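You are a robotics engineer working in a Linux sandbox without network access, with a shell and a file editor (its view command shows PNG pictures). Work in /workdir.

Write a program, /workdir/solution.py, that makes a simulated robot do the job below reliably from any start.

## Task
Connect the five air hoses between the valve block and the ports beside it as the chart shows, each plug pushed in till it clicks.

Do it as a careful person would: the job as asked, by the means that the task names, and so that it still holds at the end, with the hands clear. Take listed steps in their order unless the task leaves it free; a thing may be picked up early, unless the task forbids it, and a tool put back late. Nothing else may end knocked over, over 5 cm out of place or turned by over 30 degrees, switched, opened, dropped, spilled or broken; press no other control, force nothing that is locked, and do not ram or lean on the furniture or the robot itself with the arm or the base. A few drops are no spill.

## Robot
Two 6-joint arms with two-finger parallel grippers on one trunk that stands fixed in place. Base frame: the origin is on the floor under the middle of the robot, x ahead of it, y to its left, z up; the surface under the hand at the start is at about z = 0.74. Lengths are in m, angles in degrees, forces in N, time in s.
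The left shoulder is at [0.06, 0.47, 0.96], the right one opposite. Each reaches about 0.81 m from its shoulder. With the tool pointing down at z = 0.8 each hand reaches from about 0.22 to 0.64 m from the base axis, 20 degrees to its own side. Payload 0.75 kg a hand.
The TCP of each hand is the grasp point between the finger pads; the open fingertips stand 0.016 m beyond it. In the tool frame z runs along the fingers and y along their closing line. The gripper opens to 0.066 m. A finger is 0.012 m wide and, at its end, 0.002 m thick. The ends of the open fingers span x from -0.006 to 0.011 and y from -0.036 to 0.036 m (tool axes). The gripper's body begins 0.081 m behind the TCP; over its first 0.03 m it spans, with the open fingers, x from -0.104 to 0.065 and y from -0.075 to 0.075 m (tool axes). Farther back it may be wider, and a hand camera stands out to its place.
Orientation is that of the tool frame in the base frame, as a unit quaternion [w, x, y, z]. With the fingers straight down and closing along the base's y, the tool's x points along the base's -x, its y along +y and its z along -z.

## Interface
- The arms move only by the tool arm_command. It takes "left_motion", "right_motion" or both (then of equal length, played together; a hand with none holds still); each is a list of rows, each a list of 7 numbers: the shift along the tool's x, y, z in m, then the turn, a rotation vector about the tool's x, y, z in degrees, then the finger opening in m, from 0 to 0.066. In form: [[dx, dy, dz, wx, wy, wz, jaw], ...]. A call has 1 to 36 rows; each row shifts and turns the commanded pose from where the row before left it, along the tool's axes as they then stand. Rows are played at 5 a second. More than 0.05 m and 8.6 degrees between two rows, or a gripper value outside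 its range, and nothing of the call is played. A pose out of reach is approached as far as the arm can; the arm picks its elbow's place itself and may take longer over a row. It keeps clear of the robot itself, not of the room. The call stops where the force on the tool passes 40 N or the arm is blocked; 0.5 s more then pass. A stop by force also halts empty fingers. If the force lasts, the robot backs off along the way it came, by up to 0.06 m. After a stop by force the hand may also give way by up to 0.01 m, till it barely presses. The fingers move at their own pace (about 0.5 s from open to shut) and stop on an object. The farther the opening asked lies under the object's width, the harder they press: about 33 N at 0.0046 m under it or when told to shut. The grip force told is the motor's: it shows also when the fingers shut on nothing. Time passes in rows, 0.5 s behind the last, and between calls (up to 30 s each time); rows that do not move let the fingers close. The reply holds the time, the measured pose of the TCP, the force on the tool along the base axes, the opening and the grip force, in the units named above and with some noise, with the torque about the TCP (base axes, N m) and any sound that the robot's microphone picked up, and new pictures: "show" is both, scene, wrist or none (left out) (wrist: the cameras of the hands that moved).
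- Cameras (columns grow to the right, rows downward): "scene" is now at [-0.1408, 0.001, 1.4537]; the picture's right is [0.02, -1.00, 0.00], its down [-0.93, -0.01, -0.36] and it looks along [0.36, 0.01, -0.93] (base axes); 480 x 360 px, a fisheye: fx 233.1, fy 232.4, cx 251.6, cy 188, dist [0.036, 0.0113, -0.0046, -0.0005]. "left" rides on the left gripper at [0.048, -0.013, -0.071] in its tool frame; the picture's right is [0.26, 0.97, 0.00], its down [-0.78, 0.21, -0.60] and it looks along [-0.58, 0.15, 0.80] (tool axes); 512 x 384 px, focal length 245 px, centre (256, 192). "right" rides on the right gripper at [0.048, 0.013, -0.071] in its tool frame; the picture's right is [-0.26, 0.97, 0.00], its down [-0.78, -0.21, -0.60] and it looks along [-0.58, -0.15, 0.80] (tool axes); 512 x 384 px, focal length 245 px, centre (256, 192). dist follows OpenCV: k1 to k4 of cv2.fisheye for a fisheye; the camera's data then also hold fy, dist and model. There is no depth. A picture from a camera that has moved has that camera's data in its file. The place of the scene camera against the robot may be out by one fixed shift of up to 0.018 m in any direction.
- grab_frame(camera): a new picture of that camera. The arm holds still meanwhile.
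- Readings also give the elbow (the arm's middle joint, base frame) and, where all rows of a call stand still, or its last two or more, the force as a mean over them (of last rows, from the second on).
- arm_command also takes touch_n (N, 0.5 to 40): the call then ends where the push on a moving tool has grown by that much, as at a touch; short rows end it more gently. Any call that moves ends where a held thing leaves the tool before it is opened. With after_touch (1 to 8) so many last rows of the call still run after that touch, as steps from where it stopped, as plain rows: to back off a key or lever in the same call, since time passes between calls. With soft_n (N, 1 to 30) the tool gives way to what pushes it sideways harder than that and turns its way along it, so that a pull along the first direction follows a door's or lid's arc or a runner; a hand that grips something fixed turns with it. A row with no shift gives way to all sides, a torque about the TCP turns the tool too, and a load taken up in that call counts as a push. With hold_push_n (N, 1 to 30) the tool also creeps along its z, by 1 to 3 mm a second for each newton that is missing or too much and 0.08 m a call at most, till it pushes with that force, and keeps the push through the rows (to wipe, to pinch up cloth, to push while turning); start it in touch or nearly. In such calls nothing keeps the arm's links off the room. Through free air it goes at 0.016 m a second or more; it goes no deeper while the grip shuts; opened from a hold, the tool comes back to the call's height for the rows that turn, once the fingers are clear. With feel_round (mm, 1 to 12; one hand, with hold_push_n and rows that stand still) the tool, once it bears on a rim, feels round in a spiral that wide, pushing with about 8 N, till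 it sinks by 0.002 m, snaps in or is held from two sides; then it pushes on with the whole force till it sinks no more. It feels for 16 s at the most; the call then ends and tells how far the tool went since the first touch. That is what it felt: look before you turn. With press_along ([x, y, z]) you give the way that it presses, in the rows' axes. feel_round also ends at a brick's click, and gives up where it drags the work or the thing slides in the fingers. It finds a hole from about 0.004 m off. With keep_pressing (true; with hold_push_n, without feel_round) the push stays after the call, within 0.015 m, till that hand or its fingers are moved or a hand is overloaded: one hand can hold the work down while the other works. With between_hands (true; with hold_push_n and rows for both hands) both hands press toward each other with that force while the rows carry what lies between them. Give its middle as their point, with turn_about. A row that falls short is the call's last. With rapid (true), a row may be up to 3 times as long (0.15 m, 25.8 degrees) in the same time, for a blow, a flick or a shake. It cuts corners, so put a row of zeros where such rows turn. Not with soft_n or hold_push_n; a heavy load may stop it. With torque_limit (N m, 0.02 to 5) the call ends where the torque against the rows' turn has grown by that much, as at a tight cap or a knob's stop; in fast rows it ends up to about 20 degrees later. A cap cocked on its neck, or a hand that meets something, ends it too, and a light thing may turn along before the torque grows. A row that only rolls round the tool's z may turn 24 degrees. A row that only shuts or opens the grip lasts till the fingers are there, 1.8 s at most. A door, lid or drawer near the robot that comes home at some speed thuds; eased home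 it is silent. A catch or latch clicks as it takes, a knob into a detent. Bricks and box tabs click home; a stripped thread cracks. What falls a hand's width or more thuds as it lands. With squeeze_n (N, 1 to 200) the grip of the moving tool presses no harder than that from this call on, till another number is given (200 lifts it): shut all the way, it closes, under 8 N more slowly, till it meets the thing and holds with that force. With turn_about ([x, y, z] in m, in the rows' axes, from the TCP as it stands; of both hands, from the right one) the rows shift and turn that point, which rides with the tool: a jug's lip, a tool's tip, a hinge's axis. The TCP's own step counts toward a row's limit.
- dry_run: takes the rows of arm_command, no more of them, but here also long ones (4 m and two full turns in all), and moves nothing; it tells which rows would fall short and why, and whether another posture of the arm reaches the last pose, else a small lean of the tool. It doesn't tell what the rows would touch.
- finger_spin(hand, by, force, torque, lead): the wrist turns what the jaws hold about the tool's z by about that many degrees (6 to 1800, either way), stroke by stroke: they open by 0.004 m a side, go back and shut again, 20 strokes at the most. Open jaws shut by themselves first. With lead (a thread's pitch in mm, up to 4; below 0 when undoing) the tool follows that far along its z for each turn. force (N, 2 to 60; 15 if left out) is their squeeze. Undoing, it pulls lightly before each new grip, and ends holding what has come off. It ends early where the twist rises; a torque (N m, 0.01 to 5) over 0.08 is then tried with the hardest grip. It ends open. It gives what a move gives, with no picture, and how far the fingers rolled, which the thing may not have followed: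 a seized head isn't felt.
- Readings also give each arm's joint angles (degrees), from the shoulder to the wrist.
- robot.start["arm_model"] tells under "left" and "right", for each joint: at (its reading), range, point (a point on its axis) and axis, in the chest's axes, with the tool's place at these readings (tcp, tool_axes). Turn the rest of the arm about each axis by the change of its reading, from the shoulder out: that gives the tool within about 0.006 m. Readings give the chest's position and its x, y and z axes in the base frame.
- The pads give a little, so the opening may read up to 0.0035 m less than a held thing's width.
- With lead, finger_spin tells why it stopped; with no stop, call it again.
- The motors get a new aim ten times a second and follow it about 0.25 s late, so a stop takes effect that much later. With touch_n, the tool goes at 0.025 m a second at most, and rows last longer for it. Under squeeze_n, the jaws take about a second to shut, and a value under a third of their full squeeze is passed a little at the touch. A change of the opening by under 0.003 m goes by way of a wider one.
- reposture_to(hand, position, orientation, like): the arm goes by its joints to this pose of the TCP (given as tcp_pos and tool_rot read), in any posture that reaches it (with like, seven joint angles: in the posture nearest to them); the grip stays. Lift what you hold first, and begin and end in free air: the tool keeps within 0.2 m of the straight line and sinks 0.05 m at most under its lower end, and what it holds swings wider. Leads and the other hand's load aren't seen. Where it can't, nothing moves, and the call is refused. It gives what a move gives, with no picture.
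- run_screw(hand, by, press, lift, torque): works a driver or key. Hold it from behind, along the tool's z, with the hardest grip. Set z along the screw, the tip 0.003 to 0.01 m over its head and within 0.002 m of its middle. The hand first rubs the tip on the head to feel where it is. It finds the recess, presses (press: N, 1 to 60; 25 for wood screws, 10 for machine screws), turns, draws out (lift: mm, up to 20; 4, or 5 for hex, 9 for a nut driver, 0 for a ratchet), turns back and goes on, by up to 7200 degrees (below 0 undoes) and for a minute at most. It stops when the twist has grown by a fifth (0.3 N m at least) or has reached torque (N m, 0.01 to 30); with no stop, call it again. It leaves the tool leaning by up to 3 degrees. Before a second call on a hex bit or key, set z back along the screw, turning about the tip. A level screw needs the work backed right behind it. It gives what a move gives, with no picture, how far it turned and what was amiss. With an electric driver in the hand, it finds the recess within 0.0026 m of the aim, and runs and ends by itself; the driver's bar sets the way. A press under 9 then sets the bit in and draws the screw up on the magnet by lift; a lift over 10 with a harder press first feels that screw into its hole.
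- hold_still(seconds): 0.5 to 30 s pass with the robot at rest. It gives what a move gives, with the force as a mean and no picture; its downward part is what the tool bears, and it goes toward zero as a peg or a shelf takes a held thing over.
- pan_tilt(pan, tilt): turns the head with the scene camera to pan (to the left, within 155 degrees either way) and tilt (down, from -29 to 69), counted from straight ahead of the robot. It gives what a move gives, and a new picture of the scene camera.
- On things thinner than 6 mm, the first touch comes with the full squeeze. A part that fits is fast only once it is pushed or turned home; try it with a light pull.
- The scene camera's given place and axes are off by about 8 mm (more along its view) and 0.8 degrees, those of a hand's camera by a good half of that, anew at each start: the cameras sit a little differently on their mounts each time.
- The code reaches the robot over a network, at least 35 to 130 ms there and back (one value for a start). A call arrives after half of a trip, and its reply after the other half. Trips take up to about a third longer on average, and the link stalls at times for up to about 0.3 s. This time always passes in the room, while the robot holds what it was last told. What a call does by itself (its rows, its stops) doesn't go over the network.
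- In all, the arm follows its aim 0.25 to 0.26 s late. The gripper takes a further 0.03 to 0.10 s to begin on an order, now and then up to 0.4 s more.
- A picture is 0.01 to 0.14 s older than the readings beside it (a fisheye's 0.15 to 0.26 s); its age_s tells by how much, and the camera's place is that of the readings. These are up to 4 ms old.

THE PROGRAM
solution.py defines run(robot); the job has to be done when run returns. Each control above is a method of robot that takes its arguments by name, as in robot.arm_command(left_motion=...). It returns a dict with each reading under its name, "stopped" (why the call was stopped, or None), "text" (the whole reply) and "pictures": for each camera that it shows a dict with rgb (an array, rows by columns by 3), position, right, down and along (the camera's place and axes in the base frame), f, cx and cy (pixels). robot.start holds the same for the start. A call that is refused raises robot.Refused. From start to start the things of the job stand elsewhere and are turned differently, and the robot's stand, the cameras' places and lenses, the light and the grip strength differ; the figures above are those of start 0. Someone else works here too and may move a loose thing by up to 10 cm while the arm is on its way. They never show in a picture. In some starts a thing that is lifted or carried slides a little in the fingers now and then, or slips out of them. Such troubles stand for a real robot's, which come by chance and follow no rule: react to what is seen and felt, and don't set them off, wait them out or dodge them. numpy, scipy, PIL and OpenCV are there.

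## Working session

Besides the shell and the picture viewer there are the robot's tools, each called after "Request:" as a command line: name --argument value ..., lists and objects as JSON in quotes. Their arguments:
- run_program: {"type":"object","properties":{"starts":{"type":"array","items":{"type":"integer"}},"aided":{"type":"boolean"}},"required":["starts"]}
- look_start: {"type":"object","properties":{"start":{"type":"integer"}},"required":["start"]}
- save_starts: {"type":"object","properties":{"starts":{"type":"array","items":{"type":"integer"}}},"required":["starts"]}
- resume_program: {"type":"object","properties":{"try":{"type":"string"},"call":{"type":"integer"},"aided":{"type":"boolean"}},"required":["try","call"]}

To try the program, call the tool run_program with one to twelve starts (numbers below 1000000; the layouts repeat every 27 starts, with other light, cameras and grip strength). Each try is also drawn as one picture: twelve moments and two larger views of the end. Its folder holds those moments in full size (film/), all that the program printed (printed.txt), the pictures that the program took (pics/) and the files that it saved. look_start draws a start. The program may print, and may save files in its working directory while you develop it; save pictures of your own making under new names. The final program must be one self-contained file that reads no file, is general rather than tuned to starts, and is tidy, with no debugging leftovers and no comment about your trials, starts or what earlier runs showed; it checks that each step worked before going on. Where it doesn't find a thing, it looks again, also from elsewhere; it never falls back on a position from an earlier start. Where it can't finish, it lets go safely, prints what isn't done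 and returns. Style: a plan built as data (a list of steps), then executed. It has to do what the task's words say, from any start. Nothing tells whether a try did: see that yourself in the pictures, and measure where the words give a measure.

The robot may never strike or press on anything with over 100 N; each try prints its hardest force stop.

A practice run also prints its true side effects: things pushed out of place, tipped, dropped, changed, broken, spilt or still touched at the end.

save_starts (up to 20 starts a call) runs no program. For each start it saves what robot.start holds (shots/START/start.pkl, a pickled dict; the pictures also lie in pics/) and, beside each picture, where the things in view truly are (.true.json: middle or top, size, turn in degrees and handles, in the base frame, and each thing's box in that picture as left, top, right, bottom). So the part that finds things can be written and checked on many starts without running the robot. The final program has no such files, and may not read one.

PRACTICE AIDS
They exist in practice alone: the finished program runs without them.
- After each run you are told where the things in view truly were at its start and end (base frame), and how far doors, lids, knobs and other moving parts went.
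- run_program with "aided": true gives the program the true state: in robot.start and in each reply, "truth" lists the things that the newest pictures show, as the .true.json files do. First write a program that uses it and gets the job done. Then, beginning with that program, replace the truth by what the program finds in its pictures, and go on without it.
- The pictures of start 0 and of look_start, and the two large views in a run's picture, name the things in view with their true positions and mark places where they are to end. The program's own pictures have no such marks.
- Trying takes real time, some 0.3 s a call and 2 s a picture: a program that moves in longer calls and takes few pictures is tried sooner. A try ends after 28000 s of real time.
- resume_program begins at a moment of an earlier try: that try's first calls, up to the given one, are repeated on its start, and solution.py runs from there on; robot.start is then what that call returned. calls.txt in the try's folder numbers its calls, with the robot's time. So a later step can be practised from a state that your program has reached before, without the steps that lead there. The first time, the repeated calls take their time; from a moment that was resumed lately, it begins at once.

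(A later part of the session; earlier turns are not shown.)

```bash
cd /workdir && cat src/i_job.py
```

```text
# ---------------------------------------------------------------- the job

# Plugs that lie nearer than this to the faces would end up under the connected ones.
FRONT_ZONE = 0.07
CARRY_HEIGHT = TABLE + 0.072
# The way to a port: (gap before it, height over it) of the plug's tip at each look.
APPROACH = [(0.055, 0.033), (0.025, 0.008), (0.012, 0.001)]
# Where the left camera sees a plug's tip that is in line with its port; the right one sees the mirror image.
TIP_BIAS = np.array([0, -0.0004, 0.0007])
# How deep the tip of a plug goes into its port, and by how much it may be seen short of that.
HOME_DEPTH, HOME_PLAY = 0.013, 0.0007
MOST_FORCE = 33
HOVER_JAW, HOSE_JAW = 0.036, 0.0025
# How far connected hoses arch out from the faces, how far a plug trails behind the carried one,
# and how far to the right and left a hose may be drawn.
ARCH_REACH, TRAIL, DRAW_LIMITS = 0.21, 0.50, (-0.45, 0.40)


class Job(Bench):
    """The handling of the plugs."""

    def __init__(self, robot):
        super().__init__(robot)
        self.troubles = (Stuck, robot.Refused)
        self.holder, self.held, self.handled, self.pressed = None, None, False, set()
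        self.misses, self.drags, self.chance = 0, 0, np.random.default_rng(0)

    def mating(self, panel, port, held, roll, gap, rise=0.0):
        """The tool's pose that holds the plug's tip `gap` before a port."""
        return panel * Pose(port_place(port) - TIP + [-gap, 0, rise], turn(X * roll)) * held.inv()

    def best_roll(self, hand, port, held):
        """The cost and the roll of the easiest way to push a plug, held so, into a port."""
        options = []
        for roll in (0, -10, 10, -20, 20, -30, 30):
            home, before = (self.mating(self.panel, port, held, roll, *at) for at in ((-HOME_DEPTH, 0), APPROACH[0]))
            ease, room = min(hand.ease(home), hand.ease(before) + 3), self.clearance(home, 0.024)
            if ease > 0 and room > 0:
                options.append((0.03 * abs(roll) + 0.3 * max(0, 7 - ease) + 300 * max(0, 0.004 - room), roll))
        return min(options, default=(np.inf, 0))

    def twists_hose(self, grasp, port, side):
        """Whether the wrist would have to turn the plug the wrong way round to face the port."""
        hand, roll = grasp.hand, self.best_roll(grasp.hand, port, grasp.held)[1]
        goal = self.mating(self.panel, port, grasp.held, roll, *APPROACH[0])
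        path = np.linspace(hand.joints_for(goal), hand.joints_for(grasp.shut), 10)
        noses = np.array([(hand.pose_at(q) * grasp.held).R[:, 0] for q in path])
        heading = np.unwrap([heading_of(nose) for nose in noses], period=360)[-1]
        return not -100 < heading * side < 260 or np.abs(noses[:, 2]).max() > 0.7

    def grasps(self, thing, radius=PLUG_RADIUS, goal=None, like=None):
        """Ways to take a thing as (cost, fit for the goal, grasp), the best first.

        A goal is a port with the side on which the hose is to leave it. With `like`, only ways near that grasp."""
        styles, leans = product(self.hands, (0, 180), (22, 32, 42, 10, 0, -12)), np.arange(-32, 33, 8)
        if like:
            styles, leans = [(like.hand, like.flip, like.pitch)], like.lean + np.arange(-8, 9, 4)
        elif radius == HOSE_RADIUS:
            styles = product(self.hands, (0, 180), (0, 18, -12))
        options = []
        for hand, flip, pitch in styles:
            onward = np.inf
            if goal and not flip and pitch > 15:
                onward = self.best_roll(hand, goal[0], Pose(SEAT, attitude(0, pitch).T))[0]
            for lean, play in product(leans, (0.013, 0.007)):
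                grasp = Grasp(hand, thing, radius, self.table, flip, pitch, lean, play)
                room = min(self.clearance(grasp.open, grasp.jaw), self.clearance(grasp.above, HOVER_JAW) * 3 - 0.012)
                if room < -0.008 and not like:
                    continue
                ease = min(hand.ease(grasp.open), hand.ease(grasp.above) + 2) + (3 if like else 0)
                cost = 0.06 * abs(lean) + 0.02 * abs(pitch - (22 if onward < np.inf else 5)) + flip / 360
                cost += 130 * (0.013 - play) + 0.25 * max(0, 7 - ease) + 400 * (max(0, 0.004 - room) + max(0, -room))
                if ease > 0:
                    options.append([cost + (min(onward, 4) if goal else 0), onward < np.inf, grasp])
        for option in sorted(options, key=lambda option: option[0]):
            if option[1]:
                if not self.twists_hose(option[2], *goal):
                    break
                option[:2] = option[0] + 4, False
        return sorted(options, key=lambda option: option[0])

    def choose(self, options):
        """The cheapest of (cost, ...); after misses, one of the nearly cheapest, so that the next try differs."""
        if not options:
            raise Stuck("no hand can get at the plug")
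        return min(options, key=lambda option: option[0] + min(self.misses, 3) * self.chance.random())[1:]

    def hover(self, colour, thing, radius, goal=None):
        """Brings a hand over a plug or a piece of hose, till a close look finds it where it was expected."""
        spot = self.spot_plug if radius == PLUG_RADIUS else self.spot_hose
        for _ in range(3):
            fit, grasp = self.choose(self.grasps(thing, radius, goal))
            view = self.travel(grasp.hand, grasp.above, grasp.up, jaw=HOVER_JAW, look=True)
            before, thing = thing, spot(view, colour, thing)
            if np.linalg.norm(thing.p - before.p) < 0.015 and thing.R[:, 0] @ before.R[:, 0] > 0.95:
                return view, thing, fit, self.choose(self.grasps(thing, radius, like=grasp))[1]
        raise Stuck(f"the {colour} hose was not seen twice in the same place")

    def close_on(self, grasp, held, slide=None):
        """Lowers the open fingers round a thing, shuts them and lifts it, after a slide if one is given.

        The fingers come in to a plug's flanks while still above the hoses on the table, and slide down along them."""
        hand, width = grasp.hand, 2 * grasp.radius
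        above, beside = (grasp.open.shifted(grasp.up * lift) for lift in (width + 0.004, max(0, width - 0.01)))
        hand.go(above, jaw=grasp.jaw, pace=0.3)
        hand.settle(above, grasp.play / 5, grasp.up)
        hand.go(beside, pace=0.07, touch=15)
        if (hand.pose.p - beside.p) @ grasp.up > 0.006:
            raise Stuck("something is in the fingers' way")
        if grasp.radius == PLUG_RADIUS:
            hand.grip(width + 0.002)
        push = Z * (0 if grasp.radius == PLUG_RADIUS else -3)
        hand.go(grasp.shut.shifted(grasp.up * -0.001), jaw=width + 0.002, pace=0.07, push=push, free=False)
        if (hand.pose.p - grasp.shut.p) @ grasp.up > 0.002:
            hand.go(hand.pose.shifted(grasp.up * 0.0003), push=push, free=False)
        self.holder, self.held = hand, held
        hand.grip(0 if grasp.radius == PLUG_RADIUS else HOSE_JAW)
        self.check_grip()
        if hand.opening > width + 0.001:
            raise Stuck("the fingers did not close on the thing alone")
        if slide is not None:
            hand.go(hand.pose.shifted(slide), pace=0.25)
        cramped = self.clearance(hand.pose, width) < 0.012
        view = hand.go(hand.pose.shifted(Z * 0.018 - X * 0.03 if cramped else grasp.up * 0.025), pace=0.3, look=True)
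        self.check_grip()
        return view

    def overhang(self, view, colour, thing):
        """How much of the room round a thing is taken up by other hoses that are connected, low or arching."""
        height = np.clip(0.4 * (self.panel.inv()(thing.p)[0] + 0.16), 0, 0.018)
        return crowding(view, view.masks, set(self.taken.values()) - {colour}, thing, height)

    def slide_for(self, view, colour, plug, grasp):
        """The shift that draws a plug's nose from under another hose; None if there is no need or no room."""
        nose, slide = plug * Pose(TIP), Z * 0.004 - unit(plug.R[:, 0] * [1, 1, 0]) * 0.03
        crossed = crowding(view, view.masks, set(TINTS) - {colour}, nose) > 0.15 or self.overhang(view, colour, nose) > 0.04
        after = grasp.shut.shifted(slide)
        return slide if crossed and grasp.hand.ease(after) > 0 and self.clearance(after, 0.016) > 0.002 else None

    def is_covered(self, view, colour, plug):
        """Whether the fingers would catch another hose with this plug."""
        return (bare_share(view, colour, plug) < 0.9 or crowding(view, view.masks, set(TINTS) - {colour}, plug) > 0.22
                or (self.panel.inv()(plug.p)[0] > -0.15 and self.overhang(view, colour, plug) > 0.06))

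    def pick(self, colour, plug, goal=None):
        """Lifts a plug, and tells whether it is held well enough for the goal.

        One that lies under a hose or against a block, or has been missed twice, is taken by its own hose."""
        if self.drags >= self.misses // 2 and self.grasps(plug):
            view, plug, fit, grasp = self.hover(colour, plug, PLUG_RADIUS, goal)
            room = self.clearance(grasp.open, grasp.jaw)
            drags_first = 3 if self.is_covered(view, colour, plug) else 2 * (room < 0 or abs(grasp.lean) > 25)
            if room > -0.003 and self.drags >= self.misses // 2 + drags_first:
                view = self.close_on(grasp, grasp.held, self.slide_for(view, colour, plug, grasp))
                held, met = track_held(view, colour, grasp.held, 0.008)
                if met < 0.33:
                    return False
                if bare_share(view, colour, view.tool * held) < 0.9 - 0.04 * self.misses:
                    raise Stuck("another hose lies between the fingers")
                self.held = held
                return fit and self.holds_well(goal[0])
        self.pick_by_hose(colour, plug)
        return False

    def pick_by_hose(self, colour, plug):
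        """Takes the nearest free piece of a plug's hose, and pulls the plug back to where that piece lay."""
        self.drags += 1
        plug = Pose([*plug.p[:2], self.table + PLUG_RADIUS], turn(Z * heading_of(plug.R[:, 0])))
        behind = plug(X * -0.04)
        x, y, _ = self.panel.inv()(behind - Y * 0.02 * np.sign(behind[1]))
        view = self.look_down((np.clip(x - 0.08, -0.25, -0.12), y, 0.12))
        pieces, options = self.hose_near(view, colour, behind, 0.12), []
        space = self.space_from(set(self.taken.values()) - {colour})
        for crowded, piece in sorted(pieces, key=lambda item: np.linalg.norm(item[1].p - behind))[:8]:
            alone = sum(np.linalg.norm(piece.p - other.p) < 0.025 for _, other in pieces) < 2
            hemmed = max(0, 0.03 - space[self.cell_of(self.panel.inv()(piece.p))])
            cost = 30 * np.linalg.norm(piece.p - behind) + 25 * crowded + 60 * hemmed + alone
            if np.linalg.norm(piece.p - plug.p) > 0.03:
                options += [(cost + more, piece) for more, _, _ in self.grasps(piece, HOSE_RADIUS)[:1]]
        _, piece, _, grasp = self.hover(colour, *self.choose(options), HOSE_RADIUS)
        self.close_on(grasp, grasp.shut.inv() * plug)
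        hand, pull = grasp.hand, (piece.p - plug.p) * [1, 1, 0]
        way = self.panel.inv()(hand.pose.p + np.linspace(0, pull * min(1, 0.05 / np.linalg.norm(pull)), 11))
        space = space[self.cell_of(way)]
        x, y, z = way[np.minimum.accumulate(space) >= min(space[0], 0.008)][-1]
        pose = Pose(self.panel([np.clip(x, -0.25, -0.06), y, z]), hand.pose.R)
        if hand.ease(pose) > -3:
            hand.go(pose, pace=0.4)
            self.check_grip()

    def check_grip(self):
        hand = self.holder
        if hand.squeeze < 1 or (hand.opening < 0.011 and not hand.jaw):
            raise Stuck("the fingers do not hold the thing")

    def holds_well(self, port):
        """Whether the plug sits deep enough between the pads, and so that the hand can bring it home."""
        tip = self.held.inv()(finger_hull(0)[:4].mean(0))
        return tip[2] < -0.002 and abs(tip[0]) < 0.011 and self.best_roll(self.holder, port, self.held)[0] < np.inf

    def carry(self, pose, height, **options):
        """Brings the held plug to a tool pose, at a height and clear of the blocks."""
        hand, via = self.holder, []
        for end in (hand.pose, pose):
            x, y, _ = self.panel.inv()(end.p)
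            via.append([*self.panel([min(x, -0.08), y, 0])[:2], max(height, end.p[2])])
        view = hand.go(pose, via, pace=0.6, **options)
        self.check_grip()
        if np.linalg.norm(hand.pose.p - pose.p) > 0.015:
            raise Stuck("the hose is caught")
        return view

    def is_fenced_off(self, plug, goal):
        """Whether connected hoses arch over the way from a plug back to its port, so that it would hook them."""
        (x, y, _), home, side = self.panel.inv()(plug.p), port_place(goal[0])[1], goal[1]
        return x > -ARCH_REACH and any(0 < (port_place(port)[1] - home) * side < (y - home) * side + 0.03
                                       for port in self.taken)

    def draw_through(self, trailing, goal):
        """Pulls the held plug aside till the one that trails behind it has slid in front of its own port.

        That one is steered inside or outside the line on which the connected hoses come down on the table."""
        hand, (port, side), x = self.holder, goal, self.panel.inv()(trailing.p)[0]
        x = np.clip(x + 2 * ((-0.105 if x > -0.155 else -0.215) - x), -0.225, -0.09)
        wanted = port_place(port)[1] - side * TRAIL
        for y in np.arange(np.clip(wanted, *DRAW_LIMITS), self.panel.inv()(hand.pose.p)[1], side * 0.02):
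            height = CARRY_HEIGHT + 0.015 + min(abs(y - wanted), 0.11)
            pose = Pose([*self.panel([x, y, 0])[:2], height], hand.pose.R)
            if hand.ease(pose) > 0 and abs(hand.joints_for(pose)[5] - hand.q[5]) < 120:
                hand.go(pose, [[*hand.pose.p[:2], CARRY_HEIGHT]], pace=0.5)
                return self.check_grip()

    def free_places(self, colour, plug):
        """Poses for a plug on the open table, the least crowded and nearest first.

        A plug that hangs on its hose is best not pushed ahead, nor dragged across a connected hose."""
        here, dragged = self.panel.inv() * plug, self.holder.jaw > 0
        space, lanes = (self.space_from(set(colours) - {colour}) for colours in (TINTS, self.taken.values()))
        anchors = [port_place(port) - X * 0.06 for port, taken in self.taken.items() if taken == colour]
        heading, fingers, options = heading_of(here.R[:, 0]), self.held.inv().p, []
        for x, y, swing in product(np.arange(-0.22, -0.09, 0.012), np.arange(-0.36, 0.34, 0.02), (0, 45, 90)):
            pose = Pose([x, y, PLUG_RADIUS - PORT_HEIGHT], turn(Z * (heading - np.sign(heading) * swing)))
            if swing > abs(heading) or any(np.linalg.norm(pose.p - anchor) > 0.36 for anchor in anchors):
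                continue
            room = space[self.cell_of(pose(np.outer([-0.025, -0.01, 0.005, 0.02], X)))]
            cost = 200 * np.maximum(0, 0.028 - room).mean() + swing / 30 + np.abs(pose.p - here.p) @ [8, 15, 0]
            if dragged:
                way = np.linspace(here(fingers), pose(fingers), 24)[2:]
                crossings = way[lanes[self.cell_of(way)] < CELL, 0]
                cost += 4 * (here.inv()(pose.p)[0] > 0.02) + 2.5 * crossings.any() + 3 * (crossings > -0.13).any()
            options.append((cost, self.panel * pose))
        return [pose for _, pose in sorted(options, key=lambda option: option[0])]

    def set_down(self, colour, goal=None):
        """Lays the held plug on a free place, from which it can be taken for the goal if there is one."""
        hand, held = self.holder, self.held
        plug, choice, tried = hand.pose * held, None, []
        for place in self.free_places(colour, plug):
            if any(np.linalg.norm(place.p - other.p) < 0.06 and place.R[:, 0] @ other.R[:, 0] > 0.9 for other in tried):
                continue
            tools = [place * Pose(Z * 0.004, turn(X * lean)) * held.inv() for lean in (0, -15, 15)]
            tools = [tool for tool in tools if hand.ease(tool) > 0 and abs(hand.joints_for(tool)[5] - hand.q[5]) < 200]
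            if not tools:
                continue
            tried.append(place)
            choice = choice or (place, tools[0])
            if not goal or any(fit and cost < 3 for cost, fit, _ in self.grasps(place, goal=goal)[:1]):
                choice = place, tools[0]
                break
        if choice is None:
            raise Stuck("there is no free place for the plug")
        place, tool = choice
        near = np.linalg.norm(place.p - plug.p) < 0.13 and (hand.jaw or not self.taken)
        self.carry(tool.shifted(Z * 0.02), TABLE + (0.05 if hand.jaw else 0.035) if near else CARRY_HEIGHT)
        hand.go(tool, pace=0.1, touch=10)
        self.last_seen[colour] = self.last_seen[colour] + [place]
        self.release(Z * 0.04)

    def release(self, retreat):
        hand, self.holder, self.handled = self.holder, None, True
        hand.grip(hand.opening + 0.011)
        return hand.go(hand.pose.shifted(retreat), pace=0.4, free=False, look=True)

    def aim_at(self, view, colour, port, panel):
        """Measures anew where the plug sits in the fingers and, past it, where the port is."""
        held, met = track_held(view, colour, self.held, 0.005)
        if met > 0.35:
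            self.held = held
        hide(view, view.tool * self.held, lathe(PROFILE, 8))
        for taken in self.taken:
            hide(view, panel * Pose(port_place(taken) - X * BODY[-1, 0]), lathe(PROFILE[:7], 8))
        seen, met = track_panel(view, panel, 0.005, [0.002] * 3 + [0.5] * 3, self.taken)
        return seen.shifted(TIP_BIAS * [1, self.holder.side, 1]) if met > 0.35 else panel

    def tip_at(self, panel, port):
        """Where the held plug's tip is, from the mouth of a port."""
        return (panel.inv() * self.holder.pose * self.held)(TIP) - port_place(port)

    def lean_in(self, *pushes):
        """Pushes the held plug along its port with one force after the other, and eases off."""
        hand, inward = self.holder, self.panel.R[:, 0]
        for push in pushes:
            if np.linalg.norm(hand.force) < MOST_FORCE:
                hand.go(hand.pose.shifted(inward * 0.002), push=inward * push, free=False)
        hand.go(hand.pose, free=False)

    def feed(self, panel, port, roll):
        """Feeds the held plug into a port in short steps. Tells whether it clicked.

        Where it makes no way, the push grows and the tip feels round."""
        hand, inward, stalls = self.holder, panel.R[:, 0], 0
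        for _ in range(30):
            tip = self.tip_at(panel, port)
            depth = tip[0] + 0.003
            if tip[0] < -0.002 and np.hypot(*tip[1:]) > 0.0012:
                depth = min(depth, -0.003)
            push = min(2.0 * stalls, 20 if tip[0] > 0.003 else 5)
            nudge = turn(X * 140 * stalls) @ Z * min(0.0005 * stalls, 0.001 if tip[0] > 0.003 else 0.002)
            hand.go(self.mating(panel, port, self.held, roll, -depth).shifted(panel.R @ nudge),
                    push=inward * push, free=depth < -0.001)
            if hand.clicked:
                self.lean_in(max(push + 3, 11))
                return True
            stalls += tip[0] > -0.002 and self.tip_at(panel, port)[0] < tip[0] + 0.0012
            if stalls > (12 if tip[0] > 0.003 else 7) or np.linalg.norm(hand.force) > MOST_FORCE:
                break
        self.lean_in()
        return False

    def push_home(self, colour, port):
        """Brings the held plug to a port and pushes it in. Tells whether it clicked; if not, it is still held."""
        hand, panel = self.holder, self.panel
        roll = self.best_roll(hand, port, self.held)[1]

        def before(gap, rise=0.0):
            return self.mating(panel, port, self.held, roll, gap, rise)

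        panel = self.aim_at(self.carry(before(*APPROACH[0]), CARRY_HEIGHT, look=True), colour, port, panel)
        for _ in range(3):
            for gap, rise in APPROACH[1:]:
                if not self.holds_well(port):
                    return False
                panel = self.aim_at(hand.go(before(gap, rise), pace=0.3, look=True), colour, port, panel)
            if self.feed(panel, port, roll):
                return True
            for pull in (0, 3, 6, 9, 12):
                if self.tip_at(panel, port)[0] > -0.003:
                    hand.go(before(0.006 - self.tip_at(panel, port)[0]), push=panel.R[:, 0] * -pull, free=False)
            self.check_grip()
            panel = self.aim_at(hand.go(before(0.012), pace=0.2, look=True), colour, port, panel)
        return False

    def connect_end(self, colour, ports):
        """Takes one of the loose plugs of a hose to its port, or at least to a better place."""
        left, right = sorted(ports, key=lambda port: -port_place(port)[1])
        goals = [goal for goal in ((left, 1), (right, -1)) if goal[0] not in self.taken]
        plugs, trailing = sorted(self.last_seen[colour], key=lambda plug: -plug.p[1]), None
        if len(plugs) == 2:
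            # The end goes first that frees the other one, or else draws the hose out rather than bunching it up.
            end = np.argmax([self.is_fenced_off(plugs[1 - end], goals[1 - end])
                             + np.linalg.norm(self.panel(port_place(goals[end][0])) - plugs[1 - end].p) for end in (0, 1)])
            end = int(end + self.misses // 4) % 2
            plug, goal, trailing = plugs[end], goals[end], (plugs[1 - end], goals[1 - end])
        else:
            plug, hose = plugs[0], self.cells[self.cover[colour]]
            goal = goals[-1 if (hose[:, 1] > self.panel.inv()(plug.p)[1]).sum() > len(hose) / 2 else 0]
        ready = self.pick(colour, plug, goal)
        if ready and trailing and self.is_fenced_off(*trailing):
            self.draw_through(*trailing)
        if ready and self.push_home(colour, goal[0]):
            self.taken[goal[0]], self.misses, self.drags = colour, 0, 0
            self.last_seen[colour].remove(plug)
            if not self.leave_seated(goal[0]):
                self.check_port(goal[0])
        else:
            self.set_down(colour, goal)
            self.misses += 0.5

    def leave_seated(self, port):
        """Lets go of a plug that has been pushed in, and tells whether it is seen to be home."""
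        up = (self.holder.pose * self.held).R[:, 2]
        seen = self.plug_in_port(self.release(up * 0.035 - X * 0.012), self.taken[port], port)
        return seen is not None and seen[1] < HOME_PLAY

    def look_at_port(self, port):
        """Looks steeply down on a connected port, from up to three sides. Tells how far its plug stands out, or None."""
        place, outs = self.panel(port_place(port) + Z * 0.05), []
        hand = self.hands[int(place[1] < 0)]
        for yaw in np.multiply((-5, -18, 8), hand.side):
            poses = (Pose(place - turn(Z * yaw) @ X * (0.026 + 0.0005 * (pitch + abs(yaw))), attitude(yaw, pitch)) for pitch in range(0, 40, 5))
            pose = next((pose for pose in poses if hand.ease(pose) > 0 and self.clearance(pose, WIDE) > 0.006), None)
            if pose:
                seen = self.plug_in_port(self.travel(hand, pose, jaw=WIDE, look=True), self.taken[port], port)
                outs += [seen[1]] if seen else []
            if outs and np.mean(outs) < HOME_PLAY / 2:
                break
        return np.median(outs) if outs else None

    def push_again(self, port, out):
        """Takes hold of a plug that has crept out of its port, and pushes it home."""
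        holds = [(hand, Pose(SEAT, attitude(0, pitch).T)) for hand, pitch in product(self.hands, (22, 32, 42))]
        options = [(*self.best_roll(hand, port, held), hand, held) for hand, held in holds]
        roll, hand, held = self.choose([option for option in options if option[0] < np.inf])

        def round_plug(panel, gap, lift):
            return self.mating(panel, port, held * Pose(Z * -lift), roll, out - HOME_DEPTH + gap)

        view = self.travel(hand, round_plug(self.panel, 0.012, 0.04), unit(Z - X), jaw=0.029, look=True)
        panel, out = self.plug_in_port(view, self.taken[port], port) or (self.panel, out)
        hand.settle(round_plug(panel, 0.002, 0.02), 0.002, Z)
        hand.go(round_plug(panel, 0.001, 0), pace=0.07, touch=15)
        self.holder, self.held = hand, held
        hand.grip(0)
        if hand.opening > 0.011:
            self.lean_in(3, 7, 11, 14, 16)
        self.leave_seated(port)

    def check_port(self, port):
        """Sees to it that a connected plug is home. One that has left its port counts as loose again."""
        for tries_left in (2, 1, 0):
            out = self.look_at_port(port)
            if out is None or out < HOME_PLAY * (2 if port in self.pressed else 1) or not tries_left:
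                break
            self.pressed.add(port)
            self.push_again(port, out)
        if out is None or out > HOME_DEPTH / 2:
            del self.taken[port]

    def let_go(self):
        """Lays down what a hand may still hold, right where it is, and opens."""
        hand = self.holder
        if hand is None:
            return
        if hand.opening > 0.002 and hand.pose.p[2] > TABLE + 0.025:
            back = self.panel.R[:, 0] * min(0, -0.1 - self.panel.inv()(hand.pose.p)[0])
            for shift in (back, Z * (TABLE + 0.022 - hand.pose.p[2])):
                if hand.ease(hand.pose.shifted(shift)) > -8:
                    hand.go(hand.pose.shifted(shift), pace=0.15, touch=12)
        self.release(hand.pose.R[:, 2] * -0.03)

    def attempt(self, action, *arguments):
        """Runs an action; after trouble, leaves the hands empty for the next one."""
        try:
            action(*arguments)
            return True
        except self.troubles as trouble:
            print(f"  trouble: {trouble}")
            self.misses += 1
            if action != self.let_go:
                self.attempt(self.let_go)
            return False

    def draw_back(self, colour, plug):
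        self.pick(colour, plug)
        self.set_down(colour)
        self.misses, self.drags = 0, 0

    def clear_front(self):
        """Draws the plugs that lie close before the blocks out onto the open table."""
        for _ in range(5):
            near = [(colour, plug) for colour, plugs in self.survey(list(TINTS)).items() for plug in plugs
                    if self.panel.inv()(plug.p)[0] > -FRONT_ZONE]
            if not near:
                return
            for colour, plug in sorted(near, key=lambda item: item[1].p[0]):
                self.attempt(self.draw_back, colour, plug)
        raise Stuck("a plug may still lie close before the blocks")

    def bring_out(self, colour, ports):
        """Draws a plug that cannot be seen into the open by its hose."""
        plug = self.hose_end(colour, port_place(max(ports, key=self.taken.__contains__)))
        if plug is None:
            raise Stuck(f"the {colour} hose is not to be seen")
        self.pick_by_hose(colour, plug)
        self.set_down(colour)
        self.misses += 1

    def connect(self, colour, *ports):
        self.misses, self.drags = 0, 0
        for _ in range(14):
            if self.loose_count(colour) and self.misses < 7 and self.attempt(self.survey, [colour]):
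                self.attempt(self.connect_end if self.last_seen[colour] else self.bring_out, colour, ports)
        if self.loose_count(colour):
            raise Stuck(f"the {colour} hose is not connected")

    def check_ports(self):
        """Looks at every connected port, unless no hose has been handled since this was last done."""
        if self.handled:
            self.handled = False
            for port in PORT_NAMES:
                if port in self.taken:
                    self.attempt(self.check_port, port)

    def withdraw(self):
        self.let_go()
        for hand in self.hands:
            self.park(hand)


# ---------------------------------------------------------------- the plan

# Steps are (action, arguments, whether the rest depends on it).
PREPARATION = [("find_panel", (), True), ("calibrate", ("right",), True), ("calibrate", ("left",), True),
               ("read_chart", (), True), ("clear_front", (), False)]


def work_plan(lines):
    """Connects the chart's lines from left to right and checks them; later rounds make good what is amiss."""
    lines = sorted(lines, key=lambda line: -min(port_place(port)[1] for port in line[1:]))
    return ([("connect", line, False) for line in lines] + [("check_ports", (), False)]) * 3


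def execute(job, plan):
    for action, arguments, essential in plan:
        if not job.attempt(getattr(job, action), *arguments) and essential:
            return False
    return True


def run(robot):
    job = Job(robot)
    if execute(job, PREPARATION):
        execute(job, work_plan(job.lines))
    else:
        print("NOT done: no hose is connected")
    job.attempt(job.withdraw)
    for colour, *ports in job.lines:
        missing = " and ".join(port for port in ports if job.taken.get(port) != colour)
        print(f"{colour} hose: " + (f"NOT connected to {missing}" if missing else f"joins {' and '.join(ports)}"))
```

```bash
cd /workdir && cat src/h_cell.py src/e_sheet.py
```

```text
# ---------------------------------------------------------------- the bench

# Looks at the ports for calibration: (y aimed at, yaw, pitch, lean, distance), for the left hand.
CALIBRATION_LOOKS = [(0.06, -5, 35, -15, 0.19), (0.10, 35, 20, 0, 0.22), (0.14, 25, 8, 15, 0.22),
                     (0.16, -5, 15, -18, 0.20), (0.12, -40, 25, 0, 0.22), (0.02, -35, 5, 12, 0.22),
                     (0.08, 0, 25, 0, 0.16)]
# Places from which the table is searched, in the frame of the ports.
STATIONS = [(-0.20, y, 0.17) for y in (0.31, 0.155, 0.0, -0.16, -0.32)]
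MORE_STATIONS = [(x, y, height) for x, height in ((-0.13, 0.12), (-0.25, 0.13))
                 for y in (0.38, 0.24, 0.08, -0.08, -0.24, -0.39)]
CHART_STATIONS = [(x, y, height) for x, height in ((-0.15, 0.21), (-0.06, 0.18), (-0.22, 0.24))
                  for y in (0.03, 0.12, -0.07, -0.16, 0.21, -0.25)]
TRAVEL_HEIGHT = TABLE + 0.17
CELL = 0.004


class Bench:
    """What is known of the ports and the hoses, and the looking that finds it out."""

    def __init__(self, robot):
        self.hands = [Hand(robot, "left"), Hand(robot, "right")]
        self.panel, self.sightings = None, []
        self.lines, self.taken = [], {}
        self.last_seen = {colour: [] for colour in TINTS}
        self.phantoms = {colour: [] for colour in TINTS}
        x, y = np.mgrid[-0.3:0.0:CELL, -0.47:0.41:CELL]
        self.cells = np.dstack([x, y, 0 * x + 0.004 - PORT_HEIGHT])
        self.cover = {colour: np.zeros(x.shape, bool) for colour in TINTS}

    @property
    def table(self):
        return self.panel.p[2] - PORT_HEIGHT

    def boxes(self):
        return FIXTURE + [seated_box(port) for port in self.taken]

    def clearance(self, tool, opening):
        return clearance(self.panel.inv() * tool, opening, self.boxes())

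    def travel(self, hand, pose, up=Z, **options):
        """Takes an empty hand to a pose over everything on the table, with the other hand out of the way."""
        for other in self.hands:
            if other is not hand:
                self.park(other)
        return self.fly(hand, pose, up, **options)

    def fly(self, hand, pose, up=Z, **options):
        away = unit(Z - hand.pose.R[:, 2] * [2, 2, 1])
        if self.panel and self.clearance(hand.pose, WIDE) < 0.004:
            hand.go(hand.pose.shifted(away * 0.03 - X * 0.025), pace=0.5)
        if hand.jaw < WIDE and hand.pose.p[2] < TRAVEL_HEIGHT - 0.03:
            hand.grip(WIDE)
        via = [end.p + way * max(0, TRAVEL_HEIGHT - end.p[2]) / way[2] for end, way in ((hand.pose, away), (pose, up))]
        return hand.go(pose, via, **options)

    def park(self, hand):
        if np.linalg.norm(hand.pose.p - hand.rest.p) > 0.06:
            self.fly(hand, hand.rest, jaw=WIDE)

    def find_panel(self):
        """Finds the row of ports roughly with each hand's camera, from as many places as it takes."""
        for hand in sorted(self.hands, key=lambda hand: -hand.pose.p[1] * hand.side):
            pose = Pose(hand.rest.p + [0.03, -0.03 * hand.side, 0], attitude(-20 * hand.side, 20))
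            hand.finger_views = [hand.go(pose, jaw=jaw, look=True) for jaw in (WIDE, 0.04, 0.018)]
            find_mount(hand, hand.finger_views)
        for hand in self.hands:
            self.first_sighting(hand)

    def first_sighting(self, hand):
        for x, y in ((0.37, 0.08), (0.35, 0.2), (0.41, 0.0), (0.31, 0.12), (0.44, 0.14), (0.34, -0.06)):
            pose = Pose([x, y * hand.side, TABLE + 0.14], attitude(-10 * hand.side, 40))
            view = self.travel(hand, pose, jaw=WIDE, look=True)
            for ahead in (0.15, 0.20, 0.11, 0.26):
                expected = Pose([x + ahead, 0, TABLE + PORT_HEIGHT])
                seen = search_panel(view, expected, [0.04, 0.12, 0.012, 4, 4, 5], Pose(view.tool.p))
                if seen:
                    self.sightings.append((hand, view.q, seen.inv() * view.tool))
                    self.panel = fit_faults(self.hands, self.sightings, self.panel or Pose(seen.p))
                    return
        raise Stuck(f"the {hand.name} camera did not find the ports")

    def calibrate(self, name):
        """Learns the lens, the camera's seat and the arm's faults from several looks at the ports."""
        hand, looks = next(hand for hand in self.hands if hand.name == name), []
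        for y, yaw, pitch, lean, distance in CALIBRATION_LOOKS:
            R = self.panel.R @ attitude(yaw * hand.side, pitch, lean * hand.side)
            back = R @ (unit([-0.36, 0, 0.93]) * distance + hand.mount.p * [1, 0, 1])
            poses = (Pose(self.panel(Y * (y + more) * hand.side) - back, R) for more in np.arange(0, 0.2, 0.03))
            pose = next((pose for pose in poses if hand.ease(pose) > 4), None)
            if pose is None:
                continue
            view = hand.go(pose, look=True) if looks else self.travel(hand, pose, jaw=WIDE, look=True)
            seen = search_panel(view, self.panel, [0.015] * 3 + [4] * 3, Pose(view.tool.p))
            if seen:
                looks.append((view, view.pose.inv() * seen))
                self.sightings.append((hand, view.q, seen.inv() * view.tool))
                self.panel = fit_faults(self.hands, self.sightings, self.panel)
        if len(looks) < 2:
            raise Stuck(f"the {hand.name} camera saw the ports too seldom")
        spread = [0.02] * 3 + [5] * 3
        for view, seen in looks:
            fit_outline(view, panel_outline(), view.pose * seen, spread + [0.04], pivot=view.pose, reaches=(3, 3, 2))
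        hand.focal = np.median([view.focal for view, _ in looks], 0)
        find_mount(hand, hand.finger_views)
        self.sightings = [sighting for sighting in self.sightings if sighting[0] is not hand]
        for view, seen in looks:
            hand.place(view)
            seen = fit_outline(view, panel_outline(), view.pose * seen, spread, pivot=view.pose, reaches=(7, 5, 3, 2))[0]
            self.sightings.append((hand, view.q, seen.inv() * view.tool))
        self.panel = fit_faults(self.hands, self.sightings, self.panel)

    def look_from(self, station, pitch):
        """A view with the hand on whose side a station lies; from farther back if it cannot reach that."""
        place = self.panel(station)
        hand = self.hands[int(place[1] < 0)]
        poses = [Pose(place - X * back, attitude(-10 * hand.side, pitch)) for back in (0, 0.03, 0.06, 0.09)]
        return self.travel(hand, max(poses, key=lambda pose: min(hand.ease(pose), 0)), jaw=WIDE, look=True)

    def read_chart(self):
        """Reads which hose joins which two ports, from as many places as it takes to be sure."""
        sums, counts = np.zeros((3, 5, 5)), np.zeros((3, 5, 1))
        for station in CHART_STATIONS:
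            view = self.look_from(station, 24)
            chart = find_chart(view, self.panel)
            readings = chart_readings(view, chart) if chart else np.zeros_like(sums)
            legible = (readings.max(2, keepdims=True) > 0.7) & (readings[1:].max() > 0.8)
            sums, counts = sums + readings * legible, counts + legible
            choices, margins = zip(*(pair_off(scores) for scores in sums / np.maximum(counts, 1)))
            if counts.all() and min(margins) > 0.12:
                break
        if min(margins) < 0.03:
            raise Stuck("the chart could not be read")
        names = [list(TINTS)] + [column[-1] for column in COLUMNS]
        self.lines = [tuple(texts[choice] for texts, choice in zip(names, line)) for line in zip(*choices)]

    def table_masks(self, view):
        """Hides the fixture and the seated plugs in a view, and sorts the rest by colour."""
        if view.masks is None:
            shares = lattice((0.5, 0.25), (0.5, 0.05), (0.5, 0.25)) + 0.5
            for low, high in self.boxes():
                low = np.add(low, X * 0.004)
                hide(view, self.panel, low + (high - low) * shares, 1)
            view.masks = colour_masks(view)
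        return view.masks

    def look_down(self, station):
        """Looks at the table from above, and notes where hoses cover it."""
        view = self.look_from(station, 0)
        masks = self.table_masks(view)
        pixels = view.project(self.panel(self.cells))
        seen = view.shows(pixels) & (np.abs(self.cells[..., 1] - station[1]) < 0.25)
        for colour, mask in masks.items():
            self.cover[colour][seen] = view.read(pixels, cv2.blur(mask, (3, 3)))[seen] > 0.3
        return view

    def cell_of(self, places):
        index = np.rint((np.asarray(places) - self.cells[0, 0])[..., :2] / CELL).astype(int)
        return tuple(np.clip(index, 0, np.array(self.cells.shape[:2]) - 1).T)

    def space_from(self, colours):
        """For each cell of the table, its distance from these hoses, also where they arch out of their ports."""
        covered = np.any([self.cover[colour] & (colour in colours) for colour in TINTS], 0)
        for port, colour in self.taken.items():
            covered |= (np.abs(self.cells - port_place(port)) < [0.11, 0.008, 1]).all(2) & (colour in colours)
        return ndi.distance_transform_edt(~covered) * CELL if covered.any() else np.ones(covered.shape)

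    def hose_end(self, colour, start):
        """Follows a hose over the table from a place to its far end. Tells how a plug would lie there, or None."""
        labels, count = ndi.label(ndi.binary_dilation(self.cover[colour], iterations=4))
        if not count:
            return None
        rest = labels == np.bincount(labels[labels > 0]).argmax()
        gaps = np.linalg.norm(self.cells - start, axis=2) + 9 * ~rest
        front = gaps == gaps.min()
        while front.any():
            end, rest = self.cells[front][0], rest & ~front
            front = ndi.binary_dilation(front, np.ones((3, 3))) & rest
        hose = self.cells[self.cover[colour]]
        tip, behind = (hose[np.linalg.norm(hose - end, axis=1) < within].mean(0) for within in (0.03, 0.08))
        return self.panel * Pose(tip, turn(Z * heading_of(tip - behind)))

    def search_from(self, station, colours):
        """The plugs that are seen from a station, as (colour, quality, pose)."""
        view = self.look_down(station)
        window = self.panel * Pose([-0.135, np.clip(station[1], -0.27, 0.27), PLUG_RADIUS - PORT_HEIGHT])
        return [(colour, *found) for colour in colours
                for found in find_plugs(view, view.masks[colour], colour, window, (0.195, 0.21))]

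    def loose_count(self, colour):
        return 2 - list(self.taken.values()).count(colour)

    def survey(self, colours):
        """Searches the table till the loose plugs of these colours are seen; first where they last were."""
        hints = [self.panel.inv()(plug.p)[1] for colour in colours for plug in self.last_seen[colour]]
        first = sorted(STATIONS, key=lambda station: min([abs(station[1] - y) > 0.085 for y in hints], default=0))
        found = {colour: [] for colour in colours}
        for count, station in enumerate(first + MORE_STATIONS, 1):
            for colour, quality, plug in self.search_from(station, colours):
                quality -= 0.1 * sum(np.linalg.norm(place - plug.p) < 0.015 for place in self.phantoms[colour])
                rivals = [fit for fit in found[colour] if np.linalg.norm(fit[1].p - plug.p) < 0.015]
                others = [fit for fit in found[colour] if fit not in rivals]
                found[colour] = sorted(others + [max(rivals + [(quality, plug)], key=lambda fit: fit[0])], key=lambda fit: -fit[0])
            sure = 0.72 if count < len(STATIONS) else 0.62
            if all(sum(quality > sure for quality, _ in found[colour]) >= self.loose_count(colour) for colour in colours):
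                break
        for colour in colours:
            self.last_seen[colour] = [plug for _, plug in found[colour][:self.loose_count(colour)]]
        return {colour: self.last_seen[colour] for colour in colours}

    def spot_plug(self, view, colour, expected):
        """The plug of this colour near the expected pose in a close view, on the table or raised on hoses."""
        mask, found = self.table_masks(view)[colour], []
        for height in (0, 0.012, 0.026, 0.042):
            window = Pose([*expected.p[:2], self.table + PLUG_RADIUS + height])
            found += [(quality - height - np.linalg.norm(plug.p - expected.p), plug)
                      for quality, plug in find_plugs(view, mask, colour, window, (0.07, 0.07), height > 0)]
            if any(quality > 0.8 for quality, _ in found):
                break
        if not found:
            self.phantoms[colour].append(expected.p)
            raise Stuck(f"the {colour} plug is no longer where it was seen")
        return max(found, key=lambda fit: fit[0])[1]

    def hose_near(self, view, colour, place, within):
        window = Pose([*place[:2], self.table + 2 * HOSE_RADIUS])
        return find_hose(view, self.table_masks(view), colour, window, (within, within))

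    def spot_hose(self, view, colour, expected):
        """The piece of this hose that lies nearest to the expected pose in a close view."""
        pieces = [piece for _, piece in self.hose_near(view, colour, expected.p, 0.05)]
        if not pieces:
            raise Stuck(f"the {colour} hose is no longer where it was seen")
        piece = min(pieces, key=lambda piece: np.linalg.norm(piece.p - expected.p))
        along = np.clip(piece.inv()(expected.p)[0], -0.008, 0.008)
        return piece * Pose(X * along, turn(Z * 180 * (piece.R[:, 0] @ expected.R[:, 0] < 0)))

    def plug_in_port(self, view, colour, port):
        """The row of ports in a view, and how far the plug of this colour stands out of its port; or None."""
        panel = track_panel(view, self.panel, 0.005, [0.002] * 3 + [0.5] * 3, self.taken)[0]
        home, mask, fits = panel * Pose(port_place(port) - X * BODY[-1, 0]), colour_masks(view)[colour], []
        for start in np.arange(0, 0.011, 0.002):
            plug, met = fit_outline(view, plug_outline(colour, seated=True), home * Pose(X * -start),
                                    [0.003, 0.0006, 0.0006, 12, 3, 3], pivot=home * Pose(X * 0.018), reaches=(3, 2, 2))
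            out = -home.inv()(plug.p)[0]
            if met > 0.3 and body_share(view, mask, plug) > 0.2:
                fits.append((met - 4 * abs(out), out))
        return (panel, max(fits)[1]) if fits else None


# ---------------------------------------------------------------- the chart
# Its frame sits in the middle of the board: x into it, y to the left, z up along it.
# Each of its lines shows a valve's number, a bar in a hose's colour and a port's name.

CHART_HEIGHT, CHART_TILT, CHART_HALF = 0.231, 30, (0.21, 0.15)
LINE_Z = 0.072 - 0.0465 * np.arange(5)
BAR_Z, BAR_HALF, BAR_END = LINE_Z - 0.007, (0.076, 0.0045), (0.0865, 0.0105, 0.009)
# For the two columns of writing: y, width, height, and what may be written there.
COLUMNS = [(0.1095, 0.0105, 0.015, [name for name in PORT_NAMES if name.isdigit()]),
           (-0.145, 0.08, 0.019, [name for name in PORT_NAMES if not name.isdigit()])]
INK_STEP = 0.0005


def chart_outline(view, pose):
    (middle, half, high), edges = BAR_END, []
    for z in BAR_Z:
        edges += ring_edges(face_rectangle(0, BAR_HALF[0], z - BAR_HALF[1], z + BAR_HALF[1]), DARK)[::2]
        for y in (middle, -middle):
            edges += ring_edges(face_rectangle(y, half, z - high, z + high), DARK)
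    edges += ring_edges(face_rectangle(0, CHART_HALF[0], -CHART_HALF[1], CHART_HALF[1]), ANY)
    return visible_samples(view, pose, edges)


def find_chart(view, panel):
    """The chart behind the row of ports, found by its vivid bars on pale paper; or None."""
    chroma, free = np.ptp(view.soft, axis=2), view.hidden == 0
    vivid = cv2.blur(np.float32(free & (chroma > 0.55)), (3, 3))
    paper = cv2.blur(np.float32(free & (chroma < 0.4) & (view.soft.mean(2) > 4.5)), (3, 3))
    bars = np.array([[0, y, z] for z in BAR_Z for y in (-0.092, -0.08, -0.03, 0.03, 0.08, 0.092)])
    gaps = np.array([[0, side * y, z + up] for z in BAR_Z for side in (1, -1) for y, up in ((0.105, -0.005), (0.05, -0.013))])
    shifts, options = lattice((0.15, 0.01), (0.3, 0.005), (0, 1)), []
    for yaw in range(-40, 41, 5):
        pose = panel * Pose([0.22, 0, CHART_HEIGHT - PORT_HEIGHT], turn(Z * yaw) @ turn(Y * CHART_TILT))
        on_bars, on_paper = (view.read(view.project(pose(points) + shifts[:, None]), image).mean(1)
                             for points, image in ((bars, vivid), (gaps, paper)))
        scores = on_bars * on_paper
        options.append((scores.max(), pose.shifted(shifts[scores.argmax()])))
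    score, pose = max(options, key=lambda option: option[0])
    if score < 0.15:
        return None
    return fit_outline(view, chart_outline, pose, [0.015, 0.015, 0.015, 2, 2, 5], reaches=(6, 4, 3, 2))[0]


def lettering(text, width, height):
    """A picture of some text in dark ink that fills the given size."""
    sheet = np.zeros((100, 400), np.uint8)
    cv2.putText(sheet, text, (20, 80), cv2.FONT_HERSHEY_DUPLEX, 2.5, 255, 10)
    left, top, wide, high = cv2.boundingRect(sheet)
    size = round(width / INK_STEP), round(height / INK_STEP)
    ink = cv2.resize(sheet[top:top + high, left:left + wide], size, interpolation=cv2.INTER_AREA)
    return -cv2.GaussianBlur(np.pad(np.float32(ink), 2), (0, 0), 2.5, borderType=cv2.BORDER_CONSTANT)


def likeness(view, chart, z, column):
    """How well each possible text matches what is written in one line and column; zeros if it is hidden."""
    middle, width, height, texts = column
    up, left = np.mgrid[height / 2 + 0.005:-height / 2 - 0.005:-INK_STEP, width / 2 + 0.006:-width / 2 - 0.006:-INK_STEP]
    pixels = view.project(chart(np.dstack([0 * up, middle + left, z + up])))
    if not view.shows(pixels).all():
        return np.zeros(len(texts))
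    patch = view.read(pixels).mean(2)
    return np.array([max(cv2.matchTemplate(patch, lettering(text, width + more, height), cv2.TM_CCOEFF_NORMED).max()
                         for more in (-0.003, 0, 0.002)) for text in texts])


def chart_readings(view, chart):
    """Scores, indexed by line and choice, for the hoses' colours, the valves' numbers and the ports' names."""
    pixels = view.project(chart([[[0, y, z] for y in np.arange(-0.07, 0.07, 0.005)] for z in [*BAR_Z, *BAR_Z - 0.014]]))
    bar, paper = np.split(np.log(view.read(pixels) + 8), 2)
    seen = np.logical_and(*np.split(view.shows(pixels), 2))[..., None]
    shade = ((bar - paper) * seen).sum(1) / (seen.sum(1) + 1e-9)
    strength = np.clip(np.ptp(shade, axis=1, keepdims=True) / 0.6, 0, 1)
    hues = unit(shade - shade.mean(1, keepdims=True)) @ unit(list(TINTS.values())).T
    colours = np.where(np.array(list(TINTS)) == "white", 1 - strength, hues * strength) * (seen.sum(1) > 5)
    return np.array([colours] + [[likeness(view, chart, z, column) for z in LINE_Z] for column in COLUMNS])


def pair_off(scores):
    """The best choice for each line, each choice used once; and by how much that beats any swap of two."""
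    choices = linear_sum_assignment(-scores)[1]
    loss = np.diag(scores[:, choices])[:, None] - scores[:, choices]
    return choices, (loss + loss.T + 9 * np.eye(len(scores))).min()
```

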